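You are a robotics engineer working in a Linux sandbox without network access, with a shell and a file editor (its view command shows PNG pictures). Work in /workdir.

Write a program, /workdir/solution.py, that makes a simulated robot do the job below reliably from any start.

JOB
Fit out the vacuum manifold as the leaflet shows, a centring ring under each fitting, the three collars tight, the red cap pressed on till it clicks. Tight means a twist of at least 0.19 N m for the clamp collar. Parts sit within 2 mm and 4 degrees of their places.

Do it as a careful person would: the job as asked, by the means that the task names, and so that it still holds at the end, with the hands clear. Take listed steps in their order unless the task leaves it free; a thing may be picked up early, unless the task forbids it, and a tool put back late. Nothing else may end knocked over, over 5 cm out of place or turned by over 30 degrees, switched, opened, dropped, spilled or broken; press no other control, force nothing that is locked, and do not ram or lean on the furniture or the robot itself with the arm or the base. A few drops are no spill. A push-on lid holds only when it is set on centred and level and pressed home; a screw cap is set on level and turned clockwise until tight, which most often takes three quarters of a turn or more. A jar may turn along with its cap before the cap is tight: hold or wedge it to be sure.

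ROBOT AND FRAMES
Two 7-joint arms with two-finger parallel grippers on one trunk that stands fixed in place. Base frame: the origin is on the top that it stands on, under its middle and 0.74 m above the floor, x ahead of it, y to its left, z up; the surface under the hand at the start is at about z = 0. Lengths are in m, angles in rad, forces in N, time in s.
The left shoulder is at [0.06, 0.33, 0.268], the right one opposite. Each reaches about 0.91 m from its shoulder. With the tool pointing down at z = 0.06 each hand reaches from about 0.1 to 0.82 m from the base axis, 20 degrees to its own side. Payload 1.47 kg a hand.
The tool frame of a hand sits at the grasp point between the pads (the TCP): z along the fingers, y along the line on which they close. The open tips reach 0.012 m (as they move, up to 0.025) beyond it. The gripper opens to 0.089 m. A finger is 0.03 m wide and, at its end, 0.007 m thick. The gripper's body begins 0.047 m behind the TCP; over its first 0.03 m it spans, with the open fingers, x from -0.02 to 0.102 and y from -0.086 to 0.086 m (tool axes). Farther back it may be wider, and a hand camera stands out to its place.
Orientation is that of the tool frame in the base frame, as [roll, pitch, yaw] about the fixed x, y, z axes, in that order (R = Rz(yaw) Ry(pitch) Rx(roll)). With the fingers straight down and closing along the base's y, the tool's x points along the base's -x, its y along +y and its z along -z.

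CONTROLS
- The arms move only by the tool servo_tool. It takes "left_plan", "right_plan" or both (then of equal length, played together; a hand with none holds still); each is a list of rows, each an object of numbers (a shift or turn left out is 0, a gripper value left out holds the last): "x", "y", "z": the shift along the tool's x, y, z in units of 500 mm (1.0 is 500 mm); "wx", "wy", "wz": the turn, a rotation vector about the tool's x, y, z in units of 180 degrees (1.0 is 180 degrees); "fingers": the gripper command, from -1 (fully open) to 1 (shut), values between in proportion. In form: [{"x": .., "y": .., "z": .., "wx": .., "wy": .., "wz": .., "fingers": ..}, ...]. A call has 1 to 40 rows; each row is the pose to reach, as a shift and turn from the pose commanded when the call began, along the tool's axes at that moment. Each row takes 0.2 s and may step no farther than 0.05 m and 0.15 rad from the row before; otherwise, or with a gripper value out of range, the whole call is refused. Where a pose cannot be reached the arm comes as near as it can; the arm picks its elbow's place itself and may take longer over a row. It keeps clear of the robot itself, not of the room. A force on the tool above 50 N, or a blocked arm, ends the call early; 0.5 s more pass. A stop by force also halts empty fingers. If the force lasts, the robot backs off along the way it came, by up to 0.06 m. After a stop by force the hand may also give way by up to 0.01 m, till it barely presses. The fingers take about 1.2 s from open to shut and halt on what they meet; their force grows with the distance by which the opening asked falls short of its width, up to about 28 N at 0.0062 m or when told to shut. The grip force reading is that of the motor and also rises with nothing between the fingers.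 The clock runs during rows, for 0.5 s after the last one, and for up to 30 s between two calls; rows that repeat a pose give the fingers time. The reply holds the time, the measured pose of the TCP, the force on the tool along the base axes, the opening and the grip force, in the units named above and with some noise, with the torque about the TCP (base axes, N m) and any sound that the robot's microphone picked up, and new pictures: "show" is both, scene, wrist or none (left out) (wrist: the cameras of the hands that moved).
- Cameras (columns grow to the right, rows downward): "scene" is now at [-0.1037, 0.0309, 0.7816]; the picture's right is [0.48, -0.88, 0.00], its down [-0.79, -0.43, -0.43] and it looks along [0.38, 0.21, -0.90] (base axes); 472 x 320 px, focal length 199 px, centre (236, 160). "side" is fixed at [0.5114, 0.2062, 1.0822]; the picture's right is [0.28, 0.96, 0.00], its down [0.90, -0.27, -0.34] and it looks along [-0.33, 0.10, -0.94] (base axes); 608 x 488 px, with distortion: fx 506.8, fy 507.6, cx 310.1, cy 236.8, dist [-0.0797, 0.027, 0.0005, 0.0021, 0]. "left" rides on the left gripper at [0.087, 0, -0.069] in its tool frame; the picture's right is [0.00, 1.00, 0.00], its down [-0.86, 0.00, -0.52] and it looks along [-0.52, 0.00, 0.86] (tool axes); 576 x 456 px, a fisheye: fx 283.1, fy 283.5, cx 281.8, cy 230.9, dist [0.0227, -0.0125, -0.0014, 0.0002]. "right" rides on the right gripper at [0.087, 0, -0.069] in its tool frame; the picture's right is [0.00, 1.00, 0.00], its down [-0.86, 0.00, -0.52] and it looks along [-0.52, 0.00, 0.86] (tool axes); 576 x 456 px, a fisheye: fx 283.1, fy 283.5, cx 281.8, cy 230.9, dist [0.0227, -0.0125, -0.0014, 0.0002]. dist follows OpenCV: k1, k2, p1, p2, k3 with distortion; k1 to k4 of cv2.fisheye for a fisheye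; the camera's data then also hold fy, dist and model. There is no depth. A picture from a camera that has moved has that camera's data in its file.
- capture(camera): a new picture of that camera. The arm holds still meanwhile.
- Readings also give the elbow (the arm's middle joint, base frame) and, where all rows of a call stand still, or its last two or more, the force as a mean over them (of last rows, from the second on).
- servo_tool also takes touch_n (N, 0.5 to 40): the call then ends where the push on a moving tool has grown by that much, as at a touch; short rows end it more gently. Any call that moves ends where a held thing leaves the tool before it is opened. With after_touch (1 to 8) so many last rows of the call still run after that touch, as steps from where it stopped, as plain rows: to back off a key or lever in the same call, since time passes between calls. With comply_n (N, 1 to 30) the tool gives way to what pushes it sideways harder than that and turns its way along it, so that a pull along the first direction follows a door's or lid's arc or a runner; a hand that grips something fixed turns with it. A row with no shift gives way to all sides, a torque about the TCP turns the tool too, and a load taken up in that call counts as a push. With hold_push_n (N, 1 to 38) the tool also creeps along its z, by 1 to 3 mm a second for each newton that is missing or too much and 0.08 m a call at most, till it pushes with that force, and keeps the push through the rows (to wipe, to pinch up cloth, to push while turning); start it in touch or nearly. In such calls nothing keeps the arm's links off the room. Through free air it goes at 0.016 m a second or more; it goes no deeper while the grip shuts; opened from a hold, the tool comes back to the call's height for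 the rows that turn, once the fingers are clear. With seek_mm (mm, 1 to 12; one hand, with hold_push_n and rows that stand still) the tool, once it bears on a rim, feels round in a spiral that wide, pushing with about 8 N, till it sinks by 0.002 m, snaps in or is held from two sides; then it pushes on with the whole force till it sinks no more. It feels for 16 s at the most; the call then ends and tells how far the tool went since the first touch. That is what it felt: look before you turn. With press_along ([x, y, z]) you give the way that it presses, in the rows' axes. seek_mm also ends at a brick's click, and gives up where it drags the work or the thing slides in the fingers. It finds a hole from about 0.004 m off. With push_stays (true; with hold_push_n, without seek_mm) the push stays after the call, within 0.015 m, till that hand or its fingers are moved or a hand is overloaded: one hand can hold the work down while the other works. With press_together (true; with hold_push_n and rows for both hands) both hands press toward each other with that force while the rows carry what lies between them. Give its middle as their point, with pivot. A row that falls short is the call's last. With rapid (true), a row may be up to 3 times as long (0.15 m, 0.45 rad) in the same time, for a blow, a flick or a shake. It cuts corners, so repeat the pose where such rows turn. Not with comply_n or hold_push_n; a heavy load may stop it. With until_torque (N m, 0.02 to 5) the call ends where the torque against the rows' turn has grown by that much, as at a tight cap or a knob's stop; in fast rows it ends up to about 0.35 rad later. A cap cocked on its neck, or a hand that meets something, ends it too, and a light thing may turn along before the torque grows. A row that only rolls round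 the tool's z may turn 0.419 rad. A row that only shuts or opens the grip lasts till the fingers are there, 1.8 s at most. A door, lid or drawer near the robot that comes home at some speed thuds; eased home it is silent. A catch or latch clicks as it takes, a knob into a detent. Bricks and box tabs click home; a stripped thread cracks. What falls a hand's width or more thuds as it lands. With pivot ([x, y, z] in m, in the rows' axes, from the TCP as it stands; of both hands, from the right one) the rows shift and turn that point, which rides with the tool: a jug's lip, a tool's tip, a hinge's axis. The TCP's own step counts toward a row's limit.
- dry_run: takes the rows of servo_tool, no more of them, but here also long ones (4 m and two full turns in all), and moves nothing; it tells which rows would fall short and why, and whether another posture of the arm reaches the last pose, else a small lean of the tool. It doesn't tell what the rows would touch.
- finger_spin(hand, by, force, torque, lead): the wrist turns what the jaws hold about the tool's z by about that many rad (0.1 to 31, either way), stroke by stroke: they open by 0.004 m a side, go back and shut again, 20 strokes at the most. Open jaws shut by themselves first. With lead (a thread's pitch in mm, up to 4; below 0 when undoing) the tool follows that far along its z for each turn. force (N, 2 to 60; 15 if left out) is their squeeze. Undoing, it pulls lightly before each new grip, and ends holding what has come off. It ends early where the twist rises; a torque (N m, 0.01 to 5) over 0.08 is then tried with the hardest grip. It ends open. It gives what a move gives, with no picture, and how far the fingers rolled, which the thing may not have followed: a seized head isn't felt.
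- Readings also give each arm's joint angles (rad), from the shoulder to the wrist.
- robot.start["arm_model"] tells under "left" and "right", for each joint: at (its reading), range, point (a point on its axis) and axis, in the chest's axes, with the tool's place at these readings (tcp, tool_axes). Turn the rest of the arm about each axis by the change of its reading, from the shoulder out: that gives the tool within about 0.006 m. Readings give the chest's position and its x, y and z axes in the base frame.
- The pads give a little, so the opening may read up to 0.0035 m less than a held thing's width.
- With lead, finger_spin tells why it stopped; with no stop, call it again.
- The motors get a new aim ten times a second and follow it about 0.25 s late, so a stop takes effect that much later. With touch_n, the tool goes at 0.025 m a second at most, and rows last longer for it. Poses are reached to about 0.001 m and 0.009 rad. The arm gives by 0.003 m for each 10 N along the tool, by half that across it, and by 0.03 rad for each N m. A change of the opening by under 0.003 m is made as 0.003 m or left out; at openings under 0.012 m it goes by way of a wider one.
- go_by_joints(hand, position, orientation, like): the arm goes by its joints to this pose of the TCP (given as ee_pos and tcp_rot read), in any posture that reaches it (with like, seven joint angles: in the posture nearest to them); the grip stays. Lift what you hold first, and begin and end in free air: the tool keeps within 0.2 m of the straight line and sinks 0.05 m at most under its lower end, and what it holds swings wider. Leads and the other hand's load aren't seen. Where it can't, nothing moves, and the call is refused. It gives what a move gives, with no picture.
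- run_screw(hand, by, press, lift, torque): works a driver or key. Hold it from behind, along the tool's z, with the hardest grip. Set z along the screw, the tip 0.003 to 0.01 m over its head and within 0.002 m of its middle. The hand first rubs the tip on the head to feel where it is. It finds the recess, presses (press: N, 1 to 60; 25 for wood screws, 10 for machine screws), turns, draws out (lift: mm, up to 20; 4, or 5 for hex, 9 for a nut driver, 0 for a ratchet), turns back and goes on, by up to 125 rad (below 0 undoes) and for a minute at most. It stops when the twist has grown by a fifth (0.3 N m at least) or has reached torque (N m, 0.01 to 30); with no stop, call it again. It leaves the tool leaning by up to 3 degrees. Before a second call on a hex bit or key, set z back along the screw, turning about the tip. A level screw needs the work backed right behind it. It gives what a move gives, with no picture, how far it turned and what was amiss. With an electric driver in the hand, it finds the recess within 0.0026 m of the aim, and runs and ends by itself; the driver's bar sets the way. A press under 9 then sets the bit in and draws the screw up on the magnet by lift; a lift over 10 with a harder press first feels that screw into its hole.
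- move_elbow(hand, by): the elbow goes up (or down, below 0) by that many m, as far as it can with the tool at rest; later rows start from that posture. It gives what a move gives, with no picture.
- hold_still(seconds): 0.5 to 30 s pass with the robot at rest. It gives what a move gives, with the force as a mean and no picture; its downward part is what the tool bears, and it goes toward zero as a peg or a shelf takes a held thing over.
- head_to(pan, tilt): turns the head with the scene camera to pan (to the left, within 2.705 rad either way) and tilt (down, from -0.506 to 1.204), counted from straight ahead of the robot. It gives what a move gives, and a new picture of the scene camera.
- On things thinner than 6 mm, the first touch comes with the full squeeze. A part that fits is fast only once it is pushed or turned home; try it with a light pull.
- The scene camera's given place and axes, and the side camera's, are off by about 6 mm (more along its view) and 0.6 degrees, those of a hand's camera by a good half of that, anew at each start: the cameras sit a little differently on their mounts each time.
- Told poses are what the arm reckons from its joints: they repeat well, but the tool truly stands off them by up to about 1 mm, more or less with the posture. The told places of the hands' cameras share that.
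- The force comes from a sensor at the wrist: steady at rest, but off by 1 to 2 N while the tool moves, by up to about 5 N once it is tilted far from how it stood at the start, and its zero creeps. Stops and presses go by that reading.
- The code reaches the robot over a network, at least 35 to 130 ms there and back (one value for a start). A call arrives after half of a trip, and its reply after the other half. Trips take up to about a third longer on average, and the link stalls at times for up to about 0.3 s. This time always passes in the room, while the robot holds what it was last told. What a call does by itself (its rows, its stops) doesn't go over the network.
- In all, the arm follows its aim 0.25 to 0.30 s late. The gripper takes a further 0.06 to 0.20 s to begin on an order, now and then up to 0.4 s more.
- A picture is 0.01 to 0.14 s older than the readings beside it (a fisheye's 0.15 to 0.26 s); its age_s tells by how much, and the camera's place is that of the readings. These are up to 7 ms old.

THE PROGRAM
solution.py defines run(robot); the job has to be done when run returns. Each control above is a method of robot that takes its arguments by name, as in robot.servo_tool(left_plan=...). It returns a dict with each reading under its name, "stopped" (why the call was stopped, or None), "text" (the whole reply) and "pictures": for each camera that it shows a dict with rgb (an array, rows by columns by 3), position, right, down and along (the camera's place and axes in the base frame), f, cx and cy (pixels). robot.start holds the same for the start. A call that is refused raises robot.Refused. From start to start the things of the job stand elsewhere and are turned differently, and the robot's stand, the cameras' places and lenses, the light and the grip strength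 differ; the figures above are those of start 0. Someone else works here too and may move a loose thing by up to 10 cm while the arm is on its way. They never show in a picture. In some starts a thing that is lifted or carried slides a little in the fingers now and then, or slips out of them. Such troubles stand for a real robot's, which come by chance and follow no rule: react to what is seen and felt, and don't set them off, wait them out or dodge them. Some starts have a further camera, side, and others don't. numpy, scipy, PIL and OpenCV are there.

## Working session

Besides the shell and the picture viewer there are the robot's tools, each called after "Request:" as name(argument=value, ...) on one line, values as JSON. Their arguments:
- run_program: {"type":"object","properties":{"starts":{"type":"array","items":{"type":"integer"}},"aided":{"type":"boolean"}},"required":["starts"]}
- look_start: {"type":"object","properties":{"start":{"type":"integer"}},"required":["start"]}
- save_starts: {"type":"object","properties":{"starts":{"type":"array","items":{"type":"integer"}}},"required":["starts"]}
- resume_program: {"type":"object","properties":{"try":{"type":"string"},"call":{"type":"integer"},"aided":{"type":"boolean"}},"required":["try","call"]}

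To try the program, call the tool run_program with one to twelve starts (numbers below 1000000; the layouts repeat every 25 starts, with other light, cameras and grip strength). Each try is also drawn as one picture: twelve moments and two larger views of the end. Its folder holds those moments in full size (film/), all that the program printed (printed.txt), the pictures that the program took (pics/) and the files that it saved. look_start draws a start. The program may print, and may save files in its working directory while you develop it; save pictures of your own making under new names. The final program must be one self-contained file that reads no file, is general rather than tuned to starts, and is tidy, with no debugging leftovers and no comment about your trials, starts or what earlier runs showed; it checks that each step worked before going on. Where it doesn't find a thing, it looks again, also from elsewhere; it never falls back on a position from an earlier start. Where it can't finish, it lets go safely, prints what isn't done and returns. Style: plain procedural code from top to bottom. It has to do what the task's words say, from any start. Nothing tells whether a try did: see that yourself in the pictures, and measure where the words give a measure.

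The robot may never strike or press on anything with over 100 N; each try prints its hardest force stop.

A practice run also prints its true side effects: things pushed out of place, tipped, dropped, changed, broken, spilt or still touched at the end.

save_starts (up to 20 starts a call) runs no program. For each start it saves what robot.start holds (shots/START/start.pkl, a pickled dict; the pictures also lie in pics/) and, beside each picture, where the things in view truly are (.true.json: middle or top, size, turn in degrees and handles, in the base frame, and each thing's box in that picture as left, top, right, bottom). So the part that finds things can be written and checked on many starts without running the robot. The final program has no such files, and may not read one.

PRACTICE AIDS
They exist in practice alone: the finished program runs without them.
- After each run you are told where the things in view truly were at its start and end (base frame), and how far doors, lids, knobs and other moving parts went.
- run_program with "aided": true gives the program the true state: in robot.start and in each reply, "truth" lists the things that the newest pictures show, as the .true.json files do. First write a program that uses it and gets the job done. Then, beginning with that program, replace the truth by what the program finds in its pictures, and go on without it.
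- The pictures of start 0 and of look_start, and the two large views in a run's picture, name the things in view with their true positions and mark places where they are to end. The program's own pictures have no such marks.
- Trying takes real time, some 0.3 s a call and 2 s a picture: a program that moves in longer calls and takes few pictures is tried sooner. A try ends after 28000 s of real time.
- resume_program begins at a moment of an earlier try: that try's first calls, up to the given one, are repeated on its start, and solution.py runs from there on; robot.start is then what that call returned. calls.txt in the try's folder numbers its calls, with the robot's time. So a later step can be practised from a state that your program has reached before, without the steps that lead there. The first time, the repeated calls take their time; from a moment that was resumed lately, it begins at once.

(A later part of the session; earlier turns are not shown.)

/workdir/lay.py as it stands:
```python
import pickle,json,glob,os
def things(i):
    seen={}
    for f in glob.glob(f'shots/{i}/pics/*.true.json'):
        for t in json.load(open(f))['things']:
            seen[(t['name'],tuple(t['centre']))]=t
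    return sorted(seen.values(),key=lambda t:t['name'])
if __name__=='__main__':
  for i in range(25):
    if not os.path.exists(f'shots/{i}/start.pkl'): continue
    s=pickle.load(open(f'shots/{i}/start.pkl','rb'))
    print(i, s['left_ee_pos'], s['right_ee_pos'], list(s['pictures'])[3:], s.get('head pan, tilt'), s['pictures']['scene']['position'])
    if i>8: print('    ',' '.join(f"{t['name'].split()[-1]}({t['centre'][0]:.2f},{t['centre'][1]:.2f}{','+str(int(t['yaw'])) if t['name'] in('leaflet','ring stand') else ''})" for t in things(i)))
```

```bash
cd /workdir && cmp solution.py final_031.py && echo same && ls runs/032_start225 && head -c 1500 runs/032_start225/calls.txt && echo ... && tail -n 25 runs/032_start225/calls.txt | cut -c1-300 && cat src/i_finish.py
```

```text
same
calls.txt
film
film.png
pics
printed.txt
solution.py
1 1.5 s servo_tool
2 3.3 s go_by_joints
3 4.6 s servo_tool
4 6.7 s go_by_joints
5 6.8 s capture
6 9.2 s go_by_joints
7 11.3 s go_by_joints
8 12.4 s hold_still
9 12.4 s capture
10 14.2 s go_by_joints
11 15.8 s go_by_joints
12 16.9 s hold_still
13 16.9 s capture
14 18.4 s go_by_joints
15 19.4 s hold_still
16 19.4 s capture
17 21.2 s go_by_joints
18 22.2 s hold_still
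19 22.3 s capture
20 23.9 s go_by_joints
21 24.9 s hold_still
22 25.0 s capture
23 26.7 s go_by_joints
24 27.7 s hold_still
25 27.8 s capture
26 29.4 s go_by_joints
27 30.5 s hold_still
28 30.5 s capture
29 32.2 s go_by_joints
30 33.3 s hold_still
31 33.3 s capture
32 36.1 s go_by_joints
33 38.6 s go_by_joints
34 42.9 s go_by_joints
35 43.9 s hold_still
36 44.0 s capture
37 45.7 s go_by_joints
38 46.8 s hold_still
39 46.8 s capture
40 48.5 s go_by_joints
41 49.6 s hold_still
42 49.6 s capture
43 51.4 s go_by_joints
44 52.4 s hold_still
45 52.4 s capture
46 54.2 s go_by_joints
47 55.2 s hold_still
48 55.3 s capture
49 56.6 s go_by_joints
50 57.7 s hold_still
51 57.7 s capture
52 59.5 s go_by_joints
53 60.5 s hold_still
54 60.5 s capture
55 62.3 s go_by_joints
56 63.5 s hold_still
57 63.5 s capture
58 67.2 s go_by_joints
59 69.4 s go_by_joints
60 70.5 s hold_still
61 70.5 s capture
62 74.1 s go_by_joints
63 75.1 s hold_still
64 75.2 s capture
65 77.6 s go_by_joints
66 79.9 s go_by_joints
67 81.5 s go_by_joints
68 82.6 s hold_still
69 82.6 s capture
70 86.0 s go_by_joints
71 89.8 s go_by_joints
72 90.9 s hold_still
73 ...
613 1069.5 s servo_tool
614 1074.7 s servo_tool
615 1075.8 s servo_tool
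616 1077.6 s servo_tool
617 1078.7 s hold_still
618 1078.7 s capture
619 1080.6 s go_by_joints
620 1081.7 s hold_still
621 1081.7 s capture
622 1083.4 s servo_tool
623 1084.8 s servo_tool
624 1087.8 s servo_tool
625 1089.2 s servo_tool
626 1091.6 s servo_tool
627 1092.8 s servo_tool
628 1094.0 s servo_tool
629 1095.2 s servo_tool
630 1096.3 s servo_tool
631 1097.5 s servo_tool
632 1098.7 s servo_tool
633 1099.9 s servo_tool
634 1101.0 s servo_tool
635 1102.2 s servo_tool
636 1104.2 s servo_tool
637 1106.5 s go_by_joints


# ---------------------------------------------------------------- tightening and pressing

TURNING_Z = 0.105
TURNING_OPENING = 0.063
LEAD = 0.00037
WANTED_TWIST = 0.26
LEAST_TWIST = 0.215


def way_to_turn(job, collar):
    """A way down to a collar with room for a long clockwise stroke."""
    options = []
    for hand, yaw in itertools.product(HANDS, YAWS):
        room = room_for(job, hand, [collar.port] + stack_on(job, collar.port))
        pose = (np.append(collar.foot[:2], TURNING_Z), pointing_down(yaw))
        way = way_out(job, hand, pose, [0.11 * UP], room, TURNING_OPENING, None)
        if way:
            sweep = way.near + np.arange(13)[:, None] * 0.2 * np.eye(7)[6] * SIGN[hand][6]
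            free = (clearance(hand, sweep, room, TURNING_OPENING) > 0.004) & (np.abs(sweep[:, 6]) < 2.7)
            way.sweep = sweep[:np.append(free, False).argmin()]
            if len(way.sweep) > 4:
                options.append((way.cost + 20 / len(way.sweep), len(options), way))
    for _, _, way in sorted(options)[:8]:
        if parked_choice(job, OTHER[way.hand], [way.above, *way.sweep[::3]])[1] > 0.003:
            return way
    raise Setback(f"no room to turn the collar on port {collar.port + 1}")


def twist_home(job, hand):
    """Turn on in small steps till the twist is high enough or rises no more; gives the highest twist."""
    highest = 0.0
    for _ in range(25):
        highest = max(highest, reading(job, hand, "ft_torque")[2] - job.idle_twist)
        note("%.2f" % (reading(job, hand, "ft_torque")[2] - job.idle_twist))
        if highest > WANTED_TWIST:
            break
        place, axes = job.aim[hand]
        servo(job, hand, place, axes @ rot_z(0.03), rest=2)
    return highest


def tighten(job, collar):
    way = way_to_turn(job, collar)
    hand, stroke = way.hand, 0.2 * (len(way.sweep) - 1)
    travel(job, hand, way.above, way.sweep[::3])
    set_opening(job, hand, TURNING_OPENING)
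    match, foot = fit_outline(look(job, hand), "collar", collar.foot, reach=0.004)
    note("turn %s %.1f %.2f" % (hand[0], stroke, match), 1000 * (foot - collar.foot)[:2])
    if match < 0.6 * LEAST["collar"][1]:
        raise Setback(f"the collar on port {collar.port + 1} is not as it was left")
    start = np.append(foot[:2], TURNING_Z)
    job.back_out[hand] = job.aim[hand][0]
    bring(job, hand, np.zeros(3), start + way.shift)
    for target in (start + 0.01 * UP, start):
        if bring(job, hand, np.zeros(3), target, step=0.005, touch_n=6)["stopped"]:
            raise Setback("the fingers met something on their way to the collar")
    start, turned, twist = job.aim[hand][0], 0.0, 0.0
    while turned < 30 and twist < LEAST_TWIST:
        job.idle_twist = order(job, "hold_still", seconds=0.5)[f"{hand}_ft_torque"][2]
        if abs(set_opening(job, hand, 0) - HOLD["collar"][1]) > 0.004:
            raise Setback("the fingers did not get the collar")
        reply = servo(job, hand, start - LEAD * stroke * UP, way.axes @ rot_z(stroke), turn_step=0.12, until_torque=0.12)
        turned += max(to_rotvec(way.axes.T @ tool_pose(job, hand)[1])[2], 0.5)
        if reply["stopped"]:
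            note("stop %.1f" % turned)
            twist = twist_home(job, hand)
        set_opening(job, hand, TURNING_OPENING)
        servo(job, hand, start, way.axes, turn_step=0.4)
    rise(job, hand)
    if twist < LEAST_TWIST:
        raise Setback(f"the collar on port {collar.port + 1} does not get tight")
    collar.foot, collar.fast = np.append(collar.foot[:2], 0.067), True


def clicked(reply):
    return any("heard" in line and ("snap" in line or "click" in line) for line in reply["text"].splitlines())


def press_home(job, cap):
    """Press on the cap with the shut fingers till it clicks."""
    top = cap.foot + SHAPES["cap"].height * UP
    tips = tip_reach(0) * UP
    rooms = {hand: room_for(job, hand, stack_on(job, cap.port)) for hand in HANDS}
    ways = [way_out(job, hand, (top + tips, pointing_down(yaw)), [0.07 * UP], rooms[hand], 0.0, None)
            for hand, yaw in itertools.product(HANDS, YAWS)]
    way = min((way for way in ways if way), key=lambda way: way.cost, default=None)
    if not way:
        raise Setback("no hand gets over the cap")
    hand = way.hand
    travel(job, hand, way.above, [way.near])
    match, foot = fit_outline(look(job, hand), "cap", cap.foot, reach=0.005)
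    if match < LEAST["cap"][1]:
        cap.port = None
        raise Setback("the cap is no longer on the nozzle")
    top = np.append(foot[:2], top[2])
    set_opening(job, hand, 0)
    job.back_out[hand] = job.aim[hand][0]
    for height in (0.06, 0.012, 0.006):
        bring(job, hand, tips, top + height * UP, step=0.005, touch_n=6, rest=2)
    idle = reading(job, hand, "force")
    reply = bring(job, hand, tips, top - 0.004 * UP, step=0.001, touch_n=3)
    note("cap touch", 1000 * (point_of(job, hand, tips) - top))
    for _ in range(25):
        force = reading(job, hand, "force") - idle
        if clicked(reply) or force[2] > 44:
            break
        reply = shift_by(job, hand, 0.0002 * force * [1, 1, 0] - 0.0015 * UP, rest=2)
    note("%.0f/%.0f@%.1f" % (force[2], norm(force[:2]), 1000 * (point_of(job, hand, tips) - top)[2]))
    rise(job, hand)
    if not clicked(reply):
        raise Setback("the cap did not click")
    cap.fast = True
```

View /workdir/runs/032_start232/film.png

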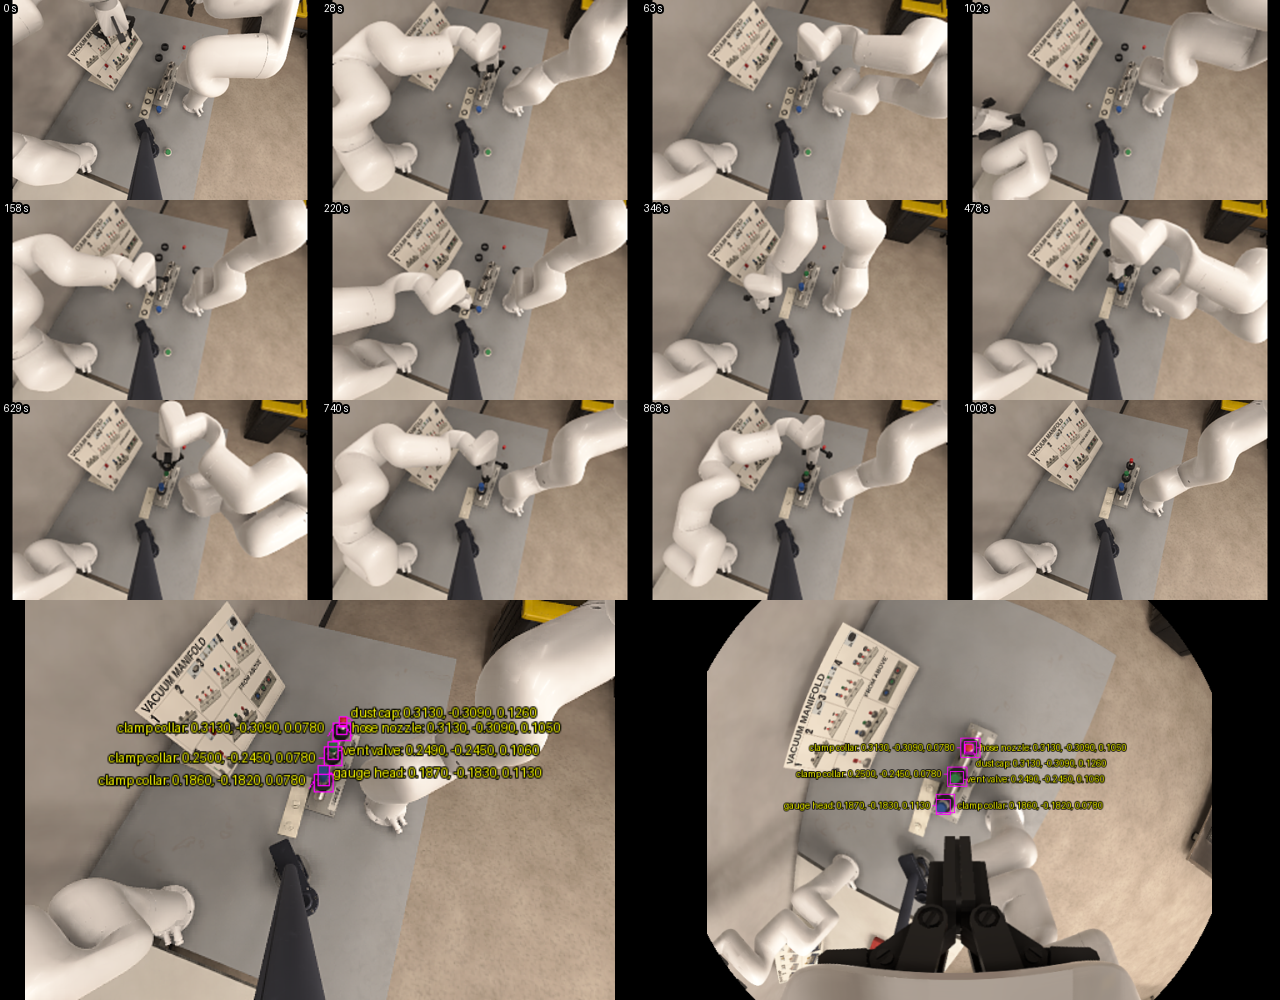

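```bash
cd /workdir && grep -n -i -E "note\(|truth|open\(|imwrite|pickle|\.json|start [0-9]|trial|debug|TODO|import " solution.py; echo ---; grep -n -A14 "^def twist_home" solution.py; echo ---; grep -n "#" solution.py | cut -c1-170; echo ---; sed -n '/^def run(robot)/,$p' solution.py
```

```text
2:import itertools
3:from types import SimpleNamespace
5:import cv2
6:import numpy as np
7:from scipy import ndimage
8:from scipy.optimize import least_squares
9:from scipy.spatial.transform import Rotation
288:        trial = np.clip(start + share * (goal - start) + spread * rng.normal(size=7), LOW + 0.12, HIGH - 0.12)
289:        nearest = min(grown, key=lambda node: norm(node[0] - trial))
290:        trial = nearest[0] + (trial - nearest[0]) * min(1.0, rng.uniform(0.3, 1.2) / norm(trial - nearest[0]))
291:        if not free(nearest[0], trial):
293:        grown.append((trial, nearest))
294:        partner = min(other, key=lambda node: norm(node[0] - trial))
295:        if free(trial, partner[0]):
814:    half, trials = SHAPES[kind].height / 2, []
824:        trials.append((total, np.linalg.solve(normal, moment), axis))
825:    starts = [trial[1:] for trial in sorted(trials, key=lambda trial: -trial[0])[:2 * len(views)]]
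1618:        offset = min(tried, key=lambda trial: trial[0] + 0.3 * norm(trial[1]))[1] if offset is None else offset
---
1756:def twist_home(job, hand):
1757-    """Turn on in small steps till the twist is high enough or rises no more; gives the highest twist."""
1758-    highest = 0.0
1759-    for _ in range(25):
1760-        highest = max(highest, reading(job, hand, "ft_torque")[2] - job.idle_twist)
1761-        if highest > WANTED_TWIST:
1762-            break
1763-        place, axes = job.aim[hand]
1764-        servo(job, hand, place, axes @ rot_z(0.03), rest=2)
1765-    return highest
1766-
1767-
1768-def tighten(job, collar):
1769-    way = way_to_turn(job, collar)
1770-    hand, stroke = way.hand, 0.2 * (len(way.sweep) - 1)
---
11:# ---------------------------------------------------------------- the robot
27:# Capsules (frame, from, to, radius) of the right arm; frame 7 is the tool's. The left mirrors it.
41:# Balls of one finger: x, y beyond the pad, height over the tip, radius.
47:# The camera mast: capsules (from, to, radius), and the middle and half size of the plate at its foot.
164:# ---------------------------------------------------------------- clearance
311:# ---------------------------------------------------------------- moving
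392:# ---------------------------------------------------------------- pictures
596:# ---------------------------------------------------------------- the parts
629:# What gives a part away: weights of red, green and blue (or edges), its height, and annuli (from, to, weight).
642:# Angles from upright at which a fallen part may come to rest.
830:# ---------------------------------------------------------------- getting about
1014:# ---------------------------------------------------------------- finding the parts
1017:# The least clue and the least match of the outline with which a part counts as found.
1136:        foot, axis = turned_over(kind, foot, axis)  # it was laid down the other way round
1258:# ---------------------------------------------------------------- planning a transfer
1260:# How each part is taken: height of the finger tips over its foot, its width there, and where to hold it when it lies.
1263:# Height of each part's foot when it is let go on a port.
1269:# How far from upright a part may be let go and still drop on to its foot.
1483:# ---------------------------------------------------------------- taking and setting down
1606:    # A collar that is round the flange drops home by itself; moving it sideways there would unseat the fitting.
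1728:# ---------------------------------------------------------------- tightening and pressing
1837:# ---------------------------------------------------------------- the job
---
def run(robot):
    job = SimpleNamespace(
        robot=robot, state=dict(robot.start), aim={}, parts=[Part(kind) for kind in KIT], stand=None, manifold_for={},
        parked=dict.fromkeys(HANDS, True), grip=dict.fromkeys(HANDS), back_out=dict.fromkeys(HANDS),
        opened_to=dict.fromkeys(HANDS, FULL_WIDTH), last_seen=None, let_slip=False, margin=0.004, slack=0.016, graze=0.0,
        trail=dict.fromkeys(HANDS), last_goal=PARKED, shunned=[], rng=np.random.default_rng(0),
        mount_error={camera: np.zeros(6) for camera in HANDS + ("scene",)})
    try:
        get_bearings(job)
        work_through(job)
    except (Setback, robot.Refused) as trouble:
        print(f"Giving up: {trouble}.")
    for hand in HANDS:
        try:
            free_hand(job, hand)
            if not job.parked[hand]:
                park(job, hand)
        except (Setback, robot.Refused) as trouble:
            print(f"Setback: {trouble}.")
    left = ", ".join(f"{kind} on {PORT_NAMES[port]}" for kind, port, _ in open_steps(job))
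    print(f"Not done: {left}." if left else "The manifold is fitted out.")
```

Request:
run_program(starts=[236,237,238,239,241,243,244,245,246,247,248,249])

```text
start 236: the program ran to its end; ended at 930 s after 516 calls; force stops 0; side effects: none; picture: runs/033_start236/film.png
truly, at the start (base frame, m): centring ring middle [0.484, 0.462, 0.021], turned -127.0 degrees; gauge head middle [0.546, 0.303, 0.035], turned -41.0 degrees; centring ring middle [0.442, 0.407, 0.021], turned -127.0 degrees; vent valve middle [0.34, 0.182, 0.028], turned -7.0 degrees; centring ring middle [0.4, 0.351, 0.021], turned -127.0 degrees; hose nozzle middle [0.24, 0.346, 0.027], turned 174.0 degrees; clamp collar middle [0.091, 0.223, 0.011], turned 132.0 degrees; clamp collar middle [0.137, -0.026, 0.011], turned 137.0 degrees; clamp collar middle [0.453, 0.141, 0.011], turned -89.0 degrees; dust cap middle [0.231, -0.06, 0.012], turned 77.0 degrees; leaflet middle [0.518, -0.021, 0.133], turned -136.0 degrees; ring stand middle [0.442, 0.407, 0.011], turned -127.0 degrees
truly, at the end (base frame, m): centring ring middle [0.186, 0.111, 0.076], turned -174.0 degrees; gauge head middle [0.313, 0.239, 0.113], turned -71.0 degrees; centring ring middle [0.25, 0.174, 0.076], turned 179.0 degrees; vent valve middle [0.249, 0.174, 0.106], turned -81.0 degrees; centring ring middle [0.313, 0.239, 0.076], turned -157.0 degrees; hose nozzle middle [0.185, 0.111, 0.105], turned 174.0 degrees; clamp collar middle [0.25, 0.175, 0.078], turned -72.0 degrees; clamp collar middle [0.186, 0.111, 0.078], turned -127.0 degrees; clamp collar middle [0.313, 0.238, 0.078], turned -107.0 degrees; dust cap middle [0.185, 0.111, 0.126], turned 107.0 degrees
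The manifold is fitted out.

start 237: the program ran to its end; ended at 1060 s after 606 calls; force stops 0; side effects: none; picture: runs/033_start237/film.png
truly, at the start (base frame, m): centring ring middle [0.441, 0.494, 0.021], turned -139.0 degrees; gauge head middle [0.416, 0.133, 0.035], turned -53.0 degrees; centring ring middle [0.387, 0.448, 0.021], turned -139.0 degrees; vent valve middle [0.537, 0.321, 0.028], turned 143.0 degrees; centring ring middle [0.334, 0.402, 0.021], turned -139.0 degrees; hose nozzle middle [0.338, 0.155, 0.027], turned 81.0 degrees; clamp collar middle [0.08, -0.098, 0.011], turned 101.0 degrees; clamp collar middle [-0.136, 0.056, 0.011], turned -175.0 degrees; clamp collar middle [0.136, 0.021, 0.011], turned 28.0 degrees; dust cap middle [0.105, 0.212, 0.012], turned 40.0 degrees; leaflet middle [0.505, 0.001, 0.133], turned -136.0 degrees; ring stand middle [0.387, 0.448, 0.011], turned -139.0 degrees
truly, at the end (base frame, m): centring ring middle [0.186, 0.111, 0.076], turned -179.0 degrees; gauge head middle [0.314, 0.238, 0.113], turned -38.0 degrees; centring ring middle [0.25, 0.174, 0.076], turned -180.0 degrees; vent valve middle [0.25, 0.174, 0.106], turned 99.0 degrees; centring ring middle [0.314, 0.238, 0.076], turned -171.0 degrees; hose nozzle middle [0.186, 0.111, 0.105], turned -164.0 degrees; clamp collar middle [0.25, 0.175, 0.078], turned 140.0 degrees; clamp collar middle [0.186, 0.111, 0.078], turned -31.0 degrees; clamp collar middle [0.313, 0.238, 0.078], turned 83.0 degrees; dust cap middle [0.186, 0.111, 0.126], turned -140.0 degrees
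The manifold is fitted out.

start 238: the program ran to its end; ended at 960 s after 538 calls; force stops 0; side effects: none; picture: runs/033_start238/film.png
truly, at the start (base frame, m): centring ring middle [0.465, 0.5, 0.021], turned -136.0 degrees; gauge head middle [0.584, 0.54, 0.035], turned -153.0 degrees; centring ring middle [0.414, 0.452, 0.021], turned -136.0 degrees; vent valve middle [0.231, 0.419, 0.028], turned 153.0 degrees; centring ring middle [0.364, 0.403, 0.021], turned -136.0 degrees; hose nozzle middle [0.455, 0.356, 0.027], turned 82.0 degrees; clamp collar middle [0.151, -0.089, 0.011], turned -61.0 degrees; clamp collar middle [-0.089, 0.106, 0.011], turned -78.0 degrees; clamp collar middle [0.18, 0.065, 0.011], turned -171.0 degrees; dust cap middle [0.233, 0.154, 0.012], turned 37.0 degrees; leaflet middle [0.597, 0.045, 0.133], turned -144.0 degrees; ring stand middle [0.414, 0.452, 0.011], turned -136.0 degrees
truly, at the end (base frame, m): centring ring middle [0.186, 0.181, 0.076], turned 117.0 degrees; gauge head middle [0.314, 0.309, 0.113], turned 175.0 degrees; centring ring middle [0.25, 0.246, 0.076], turned 132.0 degrees; vent valve middle [0.25, 0.246, 0.106], turned 137.0 degrees; centring ring middle [0.313, 0.309, 0.076], turned -138.0 degrees; hose nozzle middle [0.185, 0.182, 0.105], turned 7.0 degrees; clamp collar middle [0.25, 0.245, 0.078], turned -52.0 degrees; clamp collar middle [0.186, 0.182, 0.078], turned 66.0 degrees; clamp collar middle [0.313, 0.309, 0.078], turned 139.0 degrees; dust cap middle [0.185, 0.182, 0.126], turned 37.0 degrees
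The manifold is fitted out.

start 239: the program ran to its end; ended at 992 s after 552 calls; force stops 0; side effects: none; picture: runs/033_start239/film.png
truly, at the start (base frame, m): centring ring middle [0.463, 0.43, 0.021], turned -134.0 degrees; gauge head middle [0.443, 0.116, 0.035], turned -101.0 degrees; centring ring middle [0.414, 0.379, 0.021], turned -134.0 degrees; vent valve middle [0.266, 0.381, 0.028], turned 128.0 degrees; centring ring middle [0.366, 0.329, 0.021], turned -134.0 degrees; hose nozzle middle [0.389, 0.199, 0.027], turned -71.0 degrees; clamp collar middle [0.068, -0.189, 0.011], turned 105.0 degrees; clamp collar middle [0.161, 0.263, 0.011], turned 116.0 degrees; clamp collar middle [0.303, -0.019, 0.011], turned -75.0 degrees; dust cap middle [0.259, 0.109, 0.012], turned -52.0 degrees; leaflet middle [0.517, -0.092, 0.133], turned -140.0 degrees; ring stand middle [0.414, 0.379, 0.011], turned -134.0 degrees
truly, at the end (base frame, m): centring ring middle [0.186, 0.111, 0.076], turned 166.0 degrees; gauge head middle [0.313, 0.238, 0.113], turned -102.0 degrees; centring ring middle [0.25, 0.174, 0.076], turned 134.0 degrees; vent valve middle [0.25, 0.174, 0.106], turned 128.0 degrees; centring ring middle [0.313, 0.238, 0.076], turned -179.0 degrees; hose nozzle middle [0.186, 0.11, 0.105], turned -129.0 degrees; clamp collar middle [0.186, 0.111, 0.078], turned 38.0 degrees; clamp collar middle [0.313, 0.238, 0.078], turned 157.0 degrees; clamp collar middle [0.25, 0.175, 0.078], turned -4.0 degrees; dust cap middle [0.186, 0.11, 0.126], turned 39.0 degrees
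Setback: the ring slipped out of the fingers.
The manifold is fitted out.

start 241: the program ran to its end; ended at 989 s after 551 calls; force stops 0; side effects: none; picture: runs/033_start241/film.png
truly, at the start (base frame, m): centring ring middle [0.158, 0.58, 0.021], turned -69.0 degrees; gauge head middle [0.138, 0.218, 0.035], turned -63.0 degrees; centring ring middle [0.183, 0.515, 0.021], turned -69.0 degrees; vent valve middle [0.412, 0.393, 0.028], turned 173.0 degrees; centring ring middle [0.208, 0.45, 0.021], turned -69.0 degrees; hose nozzle middle [0.311, 0.261, 0.027], turned 166.0 degrees; clamp collar middle [0.259, -0.196, 0.011], turned -162.0 degrees; clamp collar middle [0.336, 0.149, 0.011], turned 93.0 degrees; clamp collar middle [0.19, -0.032, 0.011], turned 36.0 degrees; dust cap middle [0.144, 0.101, 0.012], turned 139.0 degrees; leaflet middle [0.552, 0.076, 0.133], turned -89.0 degrees; ring stand middle [0.183, 0.515, 0.011], turned -69.0 degrees
truly, at the end (base frame, m): centring ring middle [0.253, 0.11, 0.076], turned 110.0 degrees; gauge head middle [0.253, 0.29, 0.113], turned -17.0 degrees; centring ring middle [0.253, 0.29, 0.076], turned -85.0 degrees; vent valve middle [0.253, 0.199, 0.106], turned 128.0 degrees; centring ring middle [0.253, 0.2, 0.076], turned -28.0 degrees; hose nozzle middle [0.253, 0.109, 0.105], turned 121.0 degrees; clamp collar middle [0.253, 0.11, 0.078], turned -105.0 degrees; clamp collar middle [0.253, 0.29, 0.078], turned 175.0 degrees; clamp collar middle [0.253, 0.2, 0.078], turned 30.0 degrees; dust cap middle [0.253, 0.109, 0.126], turned 109.0 degrees
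Setback: the ring slipped out of the fingers.
The manifold is fitted out.

start 243: the program ran to its end; ended at 1011 s after 582 calls; force stops 0; side effects: none; picture: runs/033_start243/film.png
truly, at the start (base frame, m): centring ring middle [0.225, 0.45, 0.021], turned -97.0 degrees; gauge head middle [0.085, 0.0, 0.035], turned 170.0 degrees; centring ring middle [0.216, 0.381, 0.021], turned -97.0 degrees; vent valve middle [0.302, 0.185, 0.028], turned 16.0 degrees; centring ring middle [0.208, 0.311, 0.021], turned -97.0 degrees; hose nozzle middle [0.111, 0.181, 0.027], turned 162.0 degrees; clamp collar middle [0.298, -0.264, 0.011], turned -38.0 degrees; clamp collar middle [0.223, -0.138, 0.011], turned -178.0 degrees; clamp collar middle [0.205, -0.223, 0.011], turned -94.0 degrees; dust cap middle [0.278, 0.041, 0.012], turned -81.0 degrees; leaflet middle [0.496, 0.183, 0.133], turned -87.0 degrees; scrap tray middle [0.203, 0.95, 0.015], turned -90.0 degrees
truly, at the end (base frame, m): centring ring middle [0.203, -0.04, 0.076], turned -141.0 degrees; gauge head middle [0.203, 0.14, 0.113], turned 35.0 degrees; centring ring middle [0.203, 0.05, 0.076], turned 83.0 degrees; vent valve middle [0.203, 0.05, 0.106], turned 1.0 degrees; centring ring middle [0.203, 0.14, 0.076], turned -38.0 degrees; hose nozzle middle [0.203, -0.041, 0.105], turned 42.0 degrees; clamp collar middle [0.203, -0.04, 0.078], turned -80.0 degrees; clamp collar middle [0.203, 0.14, 0.078], turned -106.0 degrees; clamp collar middle [0.203, 0.05, 0.078], turned -55.0 degrees; dust cap middle [0.203, -0.041, 0.126], turned -36.0 degrees
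The manifold is fitted out.

start 244: the program ran to its end; ended at 1384 s after 732 calls; force stops 0; side effects: none; picture: runs/033_start244/film.png
truly, at the start (base frame, m): centring ring middle [0.483, 0.395, 0.021], turned -100.0 degrees; gauge head middle [0.341, 0.181, 0.035], turned 27.0 degrees; centring ring middle [0.471, 0.326, 0.021], turned -100.0 degrees; vent valve middle [0.601, 0.466, 0.028], turned -79.0 degrees; centring ring middle [0.459, 0.257, 0.021], turned -100.0 degrees; hose nozzle middle [0.34, 0.51, 0.027], turned -61.0 degrees; clamp collar middle [0.094, -0.024, 0.011], turned -131.0 degrees; clamp collar middle [0.038, 0.206, 0.011], turned 133.0 degrees; clamp collar middle [0.393, 0.115, 0.011], turned -75.0 degrees; dust cap middle [0.029, 0.077, 0.012], turned 66.0 degrees; leaflet middle [0.509, -0.139, 0.133], turned -139.0 degrees; ring stand middle [0.471, 0.326, 0.011], turned -100.0 degrees
truly, at the end (base frame, m): gauge head middle [0.314, 0.238, 0.113], turned 27.0 degrees; centring ring middle [0.25, 0.175, 0.076], turned -161.0 degrees; vent valve middle [0.25, 0.174, 0.106], turned -123.0 degrees; centring ring middle [0.314, 0.238, 0.076], turned -128.0 degrees; hose nozzle middle [0.186, 0.11, 0.105], turned -151.0 degrees; clamp collar middle [0.186, 0.111, 0.078], turned -164.0 degrees; clamp collar middle [0.25, 0.175, 0.078], turned -68.0 degrees; clamp collar middle [0.313, 0.238, 0.078], turned -49.0 degrees; dust cap middle [0.186, 0.11, 0.126], turned 52.0 degrees
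Setback: not found: ring.
The manifold is fitted out.

start 245: the program ran to its end; ended at 1012 s after 558 calls; force stops 0; side effects: none; picture: runs/033_start245/film.png
truly, at the start (base frame, m): centring ring middle [0.549, 0.378, 0.021], turned -130.0 degrees; gauge head middle [0.195, 0.294, 0.035], turned 76.0 degrees; centring ring middle [0.504, 0.325, 0.021], turned -130.0 degrees; vent valve middle [0.291, 0.415, 0.028], turned 89.0 degrees; centring ring middle [0.46, 0.271, 0.021], turned -130.0 degrees; hose nozzle middle [0.509, 0.571, 0.027], turned 118.0 degrees; clamp collar middle [0.2, -0.08, 0.011], turned -115.0 degrees; clamp collar middle [0.133, 0.187, 0.011], turned 61.0 degrees; clamp collar middle [0.385, 0.199, 0.011], turned 112.0 degrees; dust cap middle [0.141, -0.118, 0.012], turned 43.0 degrees; leaflet middle [0.513, -0.038, 0.133], turned -146.0 degrees; ring stand middle [0.504, 0.325, 0.011], turned -130.0 degrees
truly, at the end (base frame, m): centring ring middle [0.186, 0.111, 0.076], turned -104.0 degrees; gauge head middle [0.314, 0.238, 0.113], turned 90.0 degrees; centring ring middle [0.249, 0.174, 0.076], turned -160.0 degrees; vent valve middle [0.25, 0.174, 0.106], turned 11.0 degrees; centring ring middle [0.314, 0.238, 0.076], turned -144.0 degrees; hose nozzle middle [0.185, 0.111, 0.105], turned 11.0 degrees; clamp collar middle [0.186, 0.111, 0.078], turned -88.0 degrees; clamp collar middle [0.25, 0.175, 0.078], turned 176.0 degrees; clamp collar middle [0.313, 0.238, 0.078], turned 82.0 degrees; dust cap middle [0.185, 0.111, 0.126], turned 58.0 degrees
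Setback: the left arm stopped (left hand): the held thing left the tool; the commanded pose is now the measured one.
The manifold is fitted out.

start 246: the program ran to its end; ended at 1086 s after 589 calls; force stops 0; side effects: none; picture: runs/033_start246/film.png
truly, at the start (base frame, m): centring ring middle [0.256, 0.554, 0.021], turned -93.0 degrees; gauge head middle [0.118, 0.441, 0.035], turned -29.0 degrees; centring ring middle [0.252, 0.484, 0.021], turned -93.0 degrees; vent valve middle [0.011, 0.442, 0.028], turned -5.0 degrees; centring ring middle [0.248, 0.414, 0.021], turned -93.0 degrees; hose nozzle middle [0.455, 0.486, 0.027], turned -138.0 degrees; clamp collar middle [0.364, 0.062, 0.011], turned -35.0 degrees; clamp collar middle [0.417, -0.126, 0.011], turned -13.0 degrees; clamp collar middle [0.14, -0.092, 0.011], turned -133.0 degrees; dust cap middle [0.301, 0.136, 0.012], turned -112.0 degrees; leaflet middle [0.614, 0.197, 0.133], turned -104.0 degrees
truly, at the end (base frame, m): centring ring middle [0.253, 0.11, 0.076], turned 175.0 degrees; gauge head middle [0.254, 0.29, 0.113], turned -104.0 degrees; centring ring middle [0.254, 0.2, 0.076], turned -154.0 degrees; vent valve middle [0.254, 0.201, 0.106], turned -154.0 degrees; centring ring middle [0.254, 0.29, 0.076], turned -109.0 degrees; hose nozzle middle [0.253, 0.111, 0.105], turned 162.0 degrees; clamp collar middle [0.253, 0.29, 0.078], turned -10.0 degrees; clamp collar middle [0.253, 0.11, 0.078], turned 14.0 degrees; clamp collar middle [0.253, 0.2, 0.078], turned -64.0 degrees; dust cap middle [0.253, 0.111, 0.126], turned 172.0 degrees
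The manifold is fitted out.

start 247: the program ran to its end; ended at 960 s after 524 calls; force stops 0; side effects: none; picture: runs/033_start247/film.png
truly, at the start (base frame, m): centring ring middle [0.42, 0.548, 0.021], turned -101.0 degrees; gauge head middle [0.465, 0.278, 0.035], turned 119.0 degrees; centring ring middle [0.406, 0.479, 0.021], turned -101.0 degrees; vent valve middle [0.445, 0.181, 0.028], turned 138.0 degrees; centring ring middle [0.392, 0.41, 0.021], turned -101.0 degrees; hose nozzle middle [0.536, 0.363, 0.027], turned -110.0 degrees; clamp collar middle [0.093, -0.069, 0.011], turned 148.0 degrees; clamp collar middle [-0.086, 0.089, 0.011], turned 104.0 degrees; clamp collar middle [0.287, 0.123, 0.011], turned -165.0 degrees; dust cap middle [0.164, -0.108, 0.012], turned 11.0 degrees; leaflet middle [0.513, -0.038, 0.133], turned -119.0 degrees; ring stand middle [0.406, 0.479, 0.011], turned -101.0 degrees
truly, at the end (base frame, m): centring ring middle [0.185, 0.111, 0.076], turned -161.0 degrees; gauge head middle [0.314, 0.238, 0.113], turned 89.0 degrees; centring ring middle [0.25, 0.175, 0.076], turned -144.0 degrees; vent valve middle [0.25, 0.174, 0.106], turned 138.0 degrees; centring ring middle [0.313, 0.238, 0.076], turned -144.0 degrees; hose nozzle middle [0.185, 0.111, 0.105], turned 175.0 degrees; clamp collar middle [0.25, 0.175, 0.078], turned -144.0 degrees; clamp collar middle [0.186, 0.111, 0.078], turned 82.0 degrees; clamp collar middle [0.313, 0.238, 0.078], turned -139.0 degrees; dust cap middle [0.185, 0.111, 0.126], turned 25.0 degrees
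The manifold is fitted out.

start 248: the program ran to its end; ended at 950 s after 540 calls; force stops 0; side effects: none; picture: runs/033_start248/film.png
truly, at the start (base frame, m): centring ring middle [0.164, 0.605, 0.021], turned -81.0 degrees; gauge head middle [0.321, 0.366, 0.035], turned -111.0 degrees; centring ring middle [0.175, 0.536, 0.021], turned -81.0 degrees; vent valve middle [0.344, 0.212, 0.028], turned 127.0 degrees; centring ring middle [0.185, 0.467, 0.021], turned -81.0 degrees; hose nozzle middle [0.265, 0.659, 0.027], turned 5.0 degrees; clamp collar middle [0.418, 0.011, 0.011], turned 87.0 degrees; clamp collar middle [0.065, 0.196, 0.011], turned 133.0 degrees; clamp collar middle [0.315, 0.138, 0.011], turned -7.0 degrees; dust cap middle [0.053, -0.175, 0.012], turned 120.0 degrees; leaflet middle [0.578, 0.153, 0.133], turned -85.0 degrees; ring stand middle [0.175, 0.536, 0.011], turned -81.0 degrees
truly, at the end (base frame, m): centring ring middle [0.253, 0.11, 0.076], turned 173.0 degrees; gauge head middle [0.253, 0.29, 0.113], turned -127.0 degrees; centring ring middle [0.253, 0.2, 0.076], turned 171.0 degrees; vent valve middle [0.253, 0.2, 0.106], turned 127.0 degrees; centring ring middle [0.253, 0.29, 0.076], turned -127.0 degrees; hose nozzle middle [0.253, 0.11, 0.105], turned -115.0 degrees; clamp collar middle [0.253, 0.11, 0.078], turned 111.0 degrees; clamp collar middle [0.253, 0.2, 0.078], turned -126.0 degrees; clamp collar middle [0.253, 0.29, 0.078], turned 61.0 degrees; dust cap middle [0.253, 0.11, 0.126], turned -135.0 degrees
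Setback: the collar does not sit right on port 2.
The manifold is fitted out.

start 249: the program ran to its end; ended at 2705 s after 1142 calls; force stops 0; side effects: none; picture: runs/033_start249/film.png
truly, at the start (base frame, m): centring ring middle [0.375, 0.547, 0.021], turned -113.0 degrees; gauge head middle [0.376, 0.21, 0.035], turned 37.0 degrees; centring ring middle [0.348, 0.483, 0.021], turned -113.0 degrees; vent valve middle [0.478, 0.324, 0.028], turned 9.0 degrees; centring ring middle [0.321, 0.418, 0.021], turned -113.0 degrees; hose nozzle middle [0.59, 0.358, 0.027], turned -87.0 degrees; clamp collar middle [0.275, 0.017, 0.011], turned -97.0 degrees; clamp collar middle [0.185, 0.285, 0.011], turned -14.0 degrees; clamp collar middle [0.332, 0.138, 0.011], turned -146.0 degrees; dust cap middle [0.128, -0.043, 0.012], turned 174.0 degrees; leaflet middle [0.53, 0.017, 0.133], turned -129.0 degrees; ring stand middle [0.348, 0.483, 0.011], turned -113.0 degrees
truly, at the end (base frame, m): centring ring middle [0.186, 0.111, 0.076], turned 76.0 degrees; gauge head middle [0.313, 0.238, 0.113], turned -38.0 degrees; centring ring middle [0.249, 0.174, 0.076], turned 171.0 degrees; vent valve middle [0.249, 0.174, 0.106], turned -5.0 degrees; centring ring middle [0.313, 0.238, 0.076], turned -141.0 degrees; hose nozzle middle [0.648, 0.229, 0.013], turned -11.0 degrees; clamp collar middle [0.275, 0.017, 0.011], turned -97.0 degrees; clamp collar middle [0.185, 0.285, 0.011], turned -14.0 degrees; clamp collar middle [0.332, 0.138, 0.011], turned -146.0 degrees; dust cap middle [0.128, -0.043, 0.012], turned 174.0 degrees
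Setback: the ring slipped out of the fingers.
Setback: the left arm stopped (left hand): the held thing left the tool; the commanded pose is now the measured one.
Setback: not found: nozzle.
Setback: no hand gets at the nozzle.
Setback: not found: nozzle.
Setback: no hand gets at the nozzle.
Setback: not found: nozzle.
Setback: not found: nozzle.
Setback: not found: nozzle.
Giving up: too many tries with the nozzle.
Not done: nozzle on PUMP, collar on GAUGE, collar on VENT, collar on PUMP, cap on PUMP.
```

```bash
cd /workdir && ls runs/033_start244 runs/033_start244/film && ls runs/033_start244/pics | wc -l && ls runs/033_start244/pics | grep png | tr '\n' ' ' ; echo; ls runs/033_start249/pics | grep png | tr '\n' ' '; echo; cat mont.py; cat tv.py | head -40
```

```text
runs/033_start244:
calls.txt
film
film.png
pics
printed.txt
solution.py

runs/033_start244/film:
00_0s.png
01_41s.png
02_80s.png
03_138s.png
04_202s.png
05_334s.png
06_470s.png
07_696s.png
08_816s.png
09_1005s.png
10_1177s.png
11_1384s.png
234
000_left.png 000_right.png 000_scene.png 000_side.png 006_scene.png 011_right.png 016_right.png 019_right.png 023_right.png 026_right.png 030_right.png 033_right.png 037_right.png 045_left.png 048_left.png 052_left.png 055_left.png 059_left.png 062_left.png 066_left.png 069_left.png 074_left.png 078_left.png 087_right.png 100_left.png 110_left.png 115_left.png 119_left.png 123_left.png 126_left.png 145_right.png 153_left.png 157_left.png 160_left.png 164_left.png 169_left.png 176_right.png 183_left.png 189_right.png 192_right.png 196_right.png 200_left.png 206_right.png 212_left.png 222_left.png 230_left.png 238_left.png 245_left.png 251_right.png 259_right.png 263_right.png 266_right.png 269_right.png 273_right.png 276_right.png 279_right.png 282_right.png 288_left.png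 292_left.png 295_left.png 298_left.png 301_left.png 304_left.png 307_left.png 310_left.png 314_left.png 318_left.png 324_right.png 332_left.png 341_right.png 346_left.png 349_left.png 353_left.png 357_left.png 362_left.png 368_left.png 377_left.png 381_left.png 386_left.png 392_left.png 401_left.png 405_left.png 410_left.png 416_left.png 425_left.png 429_left.png 434_left.png 440_left.png 449_left.png 453_left.png 458_left.png 464_left.png 473_left.png 477_left.png 482_left.png 489_left.png 497_left.png 502_left.png 507_left.png 513_left.png 521_left.png 526_left.png 588_right.png 594_right.png 602_right.png 610_right.png 614_right.png 674_left.png 679_left.png 686_left.png 694_left.png 699_right.png 754_right.png 759_right.png 765_right.png 773_right.png 776_right.png 
000_left.png 000_right.png 000_scene.png 000_side.png 006_scene.png 012_right.png 017_right.png 020_right.png 024_right.png 027_right.png 031_right.png 034_right.png 038_right.png 046_left.png 049_left.png 053_left.png 056_left.png 060_left.png 063_left.png 067_left.png 070_left.png 075_left.png 079_left.png 087_right.png 1000_right.png 1004_right.png 1009_right.png 1015_left.png 1019_left.png 101_left.png 1024_left.png 1029_left.png 1033_right.png 1038_left.png 1043_left.png 1049_right.png 1052_right.png 1058_left.png 1061_left.png 1065_left.png 1069_left.png 1075_right.png 1082_left.png 1086_left.png 1089_left.png 1092_left.png 1095_left.png 1098_left.png 1101_left.png 1104_left.png 1108_left.png 1112_left.png 1115_left.png 1118_left.png 111_right.png 1121_left.png 1124_left.png 1127_left.png 1133_right.png 1140_right.png 1145_left.png 1148_left.png 1153_right.png 1157_right.png 1161_right.png 1164_right.png 1170_left.png 1178_left.png 1187_left.png 1192_left.png 1196_left.png 1199_left.png 1202_left.png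 1206_left.png 1209_left.png 120_left.png 1215_right.png 128_left.png 131_left.png 135_left.png 138_left.png 143_left.png 149_left.png 155_left.png 164_left.png 169_left.png 174_left.png 181_left.png 190_left.png 195_left.png 200_left.png 209_left.png 212_left.png 215_left.png 219_left.png 223_left.png 228_left.png 236_left.png 245_left.png 249_left.png 255_left.png 261_left.png 270_left.png 274_left.png 279_left.png 286_left.png 294_left.png 299_left.png 304_left.png 313_left.png 316_left.png 319_left.png 324_left.png 330_left.png 336_left.png 339_left.png 342_left.png 345_left.png 349_left.png 352_left.png 362_right.png 365_right.png 369_right.png 373_right.png 379_left.png 382_left.png 385_left.png 388_left.png 395_right.png 399_right.png 403_right.png 409_left.png 415_left.png 422_left.png 428_left.png 432_left.png 436_left.png 440_right.png 446_right.png 453_right.png 457_right.png 462_left.png 466_left.png 473_right.png 478_left.png 482_left.png 485_left.png 489_left.png 492_left.png 495_left.png 498_left.png 501_left.png 504_left.png 508_left.png 511_left.png 514_left.png 517_left.png 520_left.png 523_left.png 530_right.png 536_left.png 539_left.png 542_left.png 547_right.png 553_left.png 556_left.png 560_left.png 564_left.png 567_left.png 574_left.png 581_left.png 584_left.png 591_right.png 599_left.png 608_left.png 615_right.png 620_right.png 626_left.png 630_left.png 635_left.png 639_right.png 648_right.png 661_right.png 667_left.png 670_left.png 674_left.png 678_left.png 681_left.png 684_left.png 687_left.png 696_right.png 701_left.png 704_left.png 708_left.png 711_left.png 715_left.png 718_left.png 721_left.png 724_left.png 727_left.png 730_left.png 733_left.png 737_left.png 740_left.png 743_left.png 747_left.png 750_left.png 755_left.png 759_left.png 762_left.png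 767_left.png 773_left.png 781_left.png 784_left.png 789_right.png 797_left.png 802_left.png 810_right.png 815_right.png 819_right.png 824_left.png 828_left.png 831_left.png 834_left.png 841_right.png 848_left.png 856_right.png 860_left.png 863_left.png 868_left.png 872_left.png 877_left.png 880_left.png 885_left.png 888_left.png 891_left.png 894_left.png 898_left.png 902_left.png 905_left.png 908_left.png 911_left.png 914_left.png 917_left.png 921_left.png 924_left.png 927_left.png 931_left.png 936_left.png 940_left.png 943_left.png 949_left.png 957_left.png 965_right.png 970_right.png 976_left.png 988_left.png 993_left.png 
import sys, cv2, numpy as np
def mont(files, out, cols=3, scale=1.0, labels=None):
    ims=[cv2.imread(f) if isinstance(f,str) else f for f in files]
    ims=[cv2.resize(i,None,fx=scale,fy=scale,interpolation=cv2.INTER_CUBIC if scale>1 else cv2.INTER_AREA) if scale!=1 else i for i in ims]
    H=max(i.shape[0] for i in ims); W=max(i.shape[1] for i in ims)
    rows=(len(ims)+cols-1)//cols
    M=np.zeros((rows*H,cols*W,3),np.uint8)
    for k,i in enumerate(ims):
        r,c=divmod(k,cols)
        M[r*H:r*H+i.shape[0],c*W:c*W+i.shape[1]]=i
        l=labels[k] if labels else (files[k][-24:] if isinstance(files[k],str) else str(k))
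        cv2.putText(M,str(l),(c*W+3,r*H+14),0,0.45,(0,255,255),1)
    cv2.imwrite(out,M)
if __name__=='__main__':
    mont(sys.argv[4:],sys.argv[1],int(sys.argv[2]),float(sys.argv[3]))
import numpy as np,cv2,json,pickle,os,glob,time
from lib import *
from lay import things
from mont import mont
np.set_printoptions(precision=4,suppress=True,linewidth=200)
def pic(path):
    d=json.load(open(path.replace('.png','.json')));d['rgb']=cv2.imread(path)[:,:,::-1].copy()
    if 'dist' in d:d['dist']=np.array(d['dist'])
    return d
def fakejob(state): return SimpleNamespace(state=state)
def overlay(view,rgb,items,centre,size=70,zoom=4):
    c=project(view,np.array(centre,float)).astype(int)
    im=cv2.copyMakeBorder(rgb[:,:,::-1],400,400,400,400,0)[c[1]+400-size:c[1]+400+size,c[0]+400-size:c[0]+400+size]
    im=cv2.resize(im,None,fx=zoom,fy=zoom,interpolation=cv2.INTER_CUBIC)
    for kind,foot,axis in items:
        P,T=outline(kind,np.array(foot,float),np.array(axis,float),view.place);s=in_sight(view,P)
        for p,ok in zip((project(view,P)-c+size+.5)*zoom-.5,s):
            cv2.circle(im,(int(p[0]*16),int(p[1]*16)),12,(0,255,255) if ok else (255,0,255),-1,cv2.LINE_AA,4)
    return im
KIND={'centring ring':'ring','gauge head':'gauge','vent valve':'valve','hose nozzle':'nozzle','clamp collar':'collar','dust cap':'cap'}
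def rec(f): return pickle.load(open(f,'rb'))
def viewof(r,error=None):
    v=as_view(r['picture'],r['error'] if error is None else error);v.depth=depth_map(v,*robot_balls(fakejob(r['state'])));return v
def jobof(r):
    job=SimpleNamespace(state=dict(r['state']),parts=[],parked={h:False for h in HANDS},grip={h:None for h in HANDS},manifold=r['manifold'],leaflet=r['leaflet'],stand=r['stand'],manifold_for=r['manifold_for'],mount_error=r['mounts'],shunned=[],dead_ends=[],margin=0.004,slack=0.016,graze=0.0,rng=np.random.default_rng(0),trail={h:None for h in HANDS})
    for k,f,a,p in r['parts']:
        q=Part(k);q.foot,q.axis,q.port=f,a,p;job.parts.append(q)
    return job
def V(run,n): return rec(glob.glob(f'runs/{run}')[0]+f'/v{n:03d}.pkl')
def truth(r,kind): return [(t['centre'],t['tilt'],t['yaw']) for t in r['truth'] if KIND.get(t['name'])==kind]
import lib; lib.note=lambda *a:print(*a)
```

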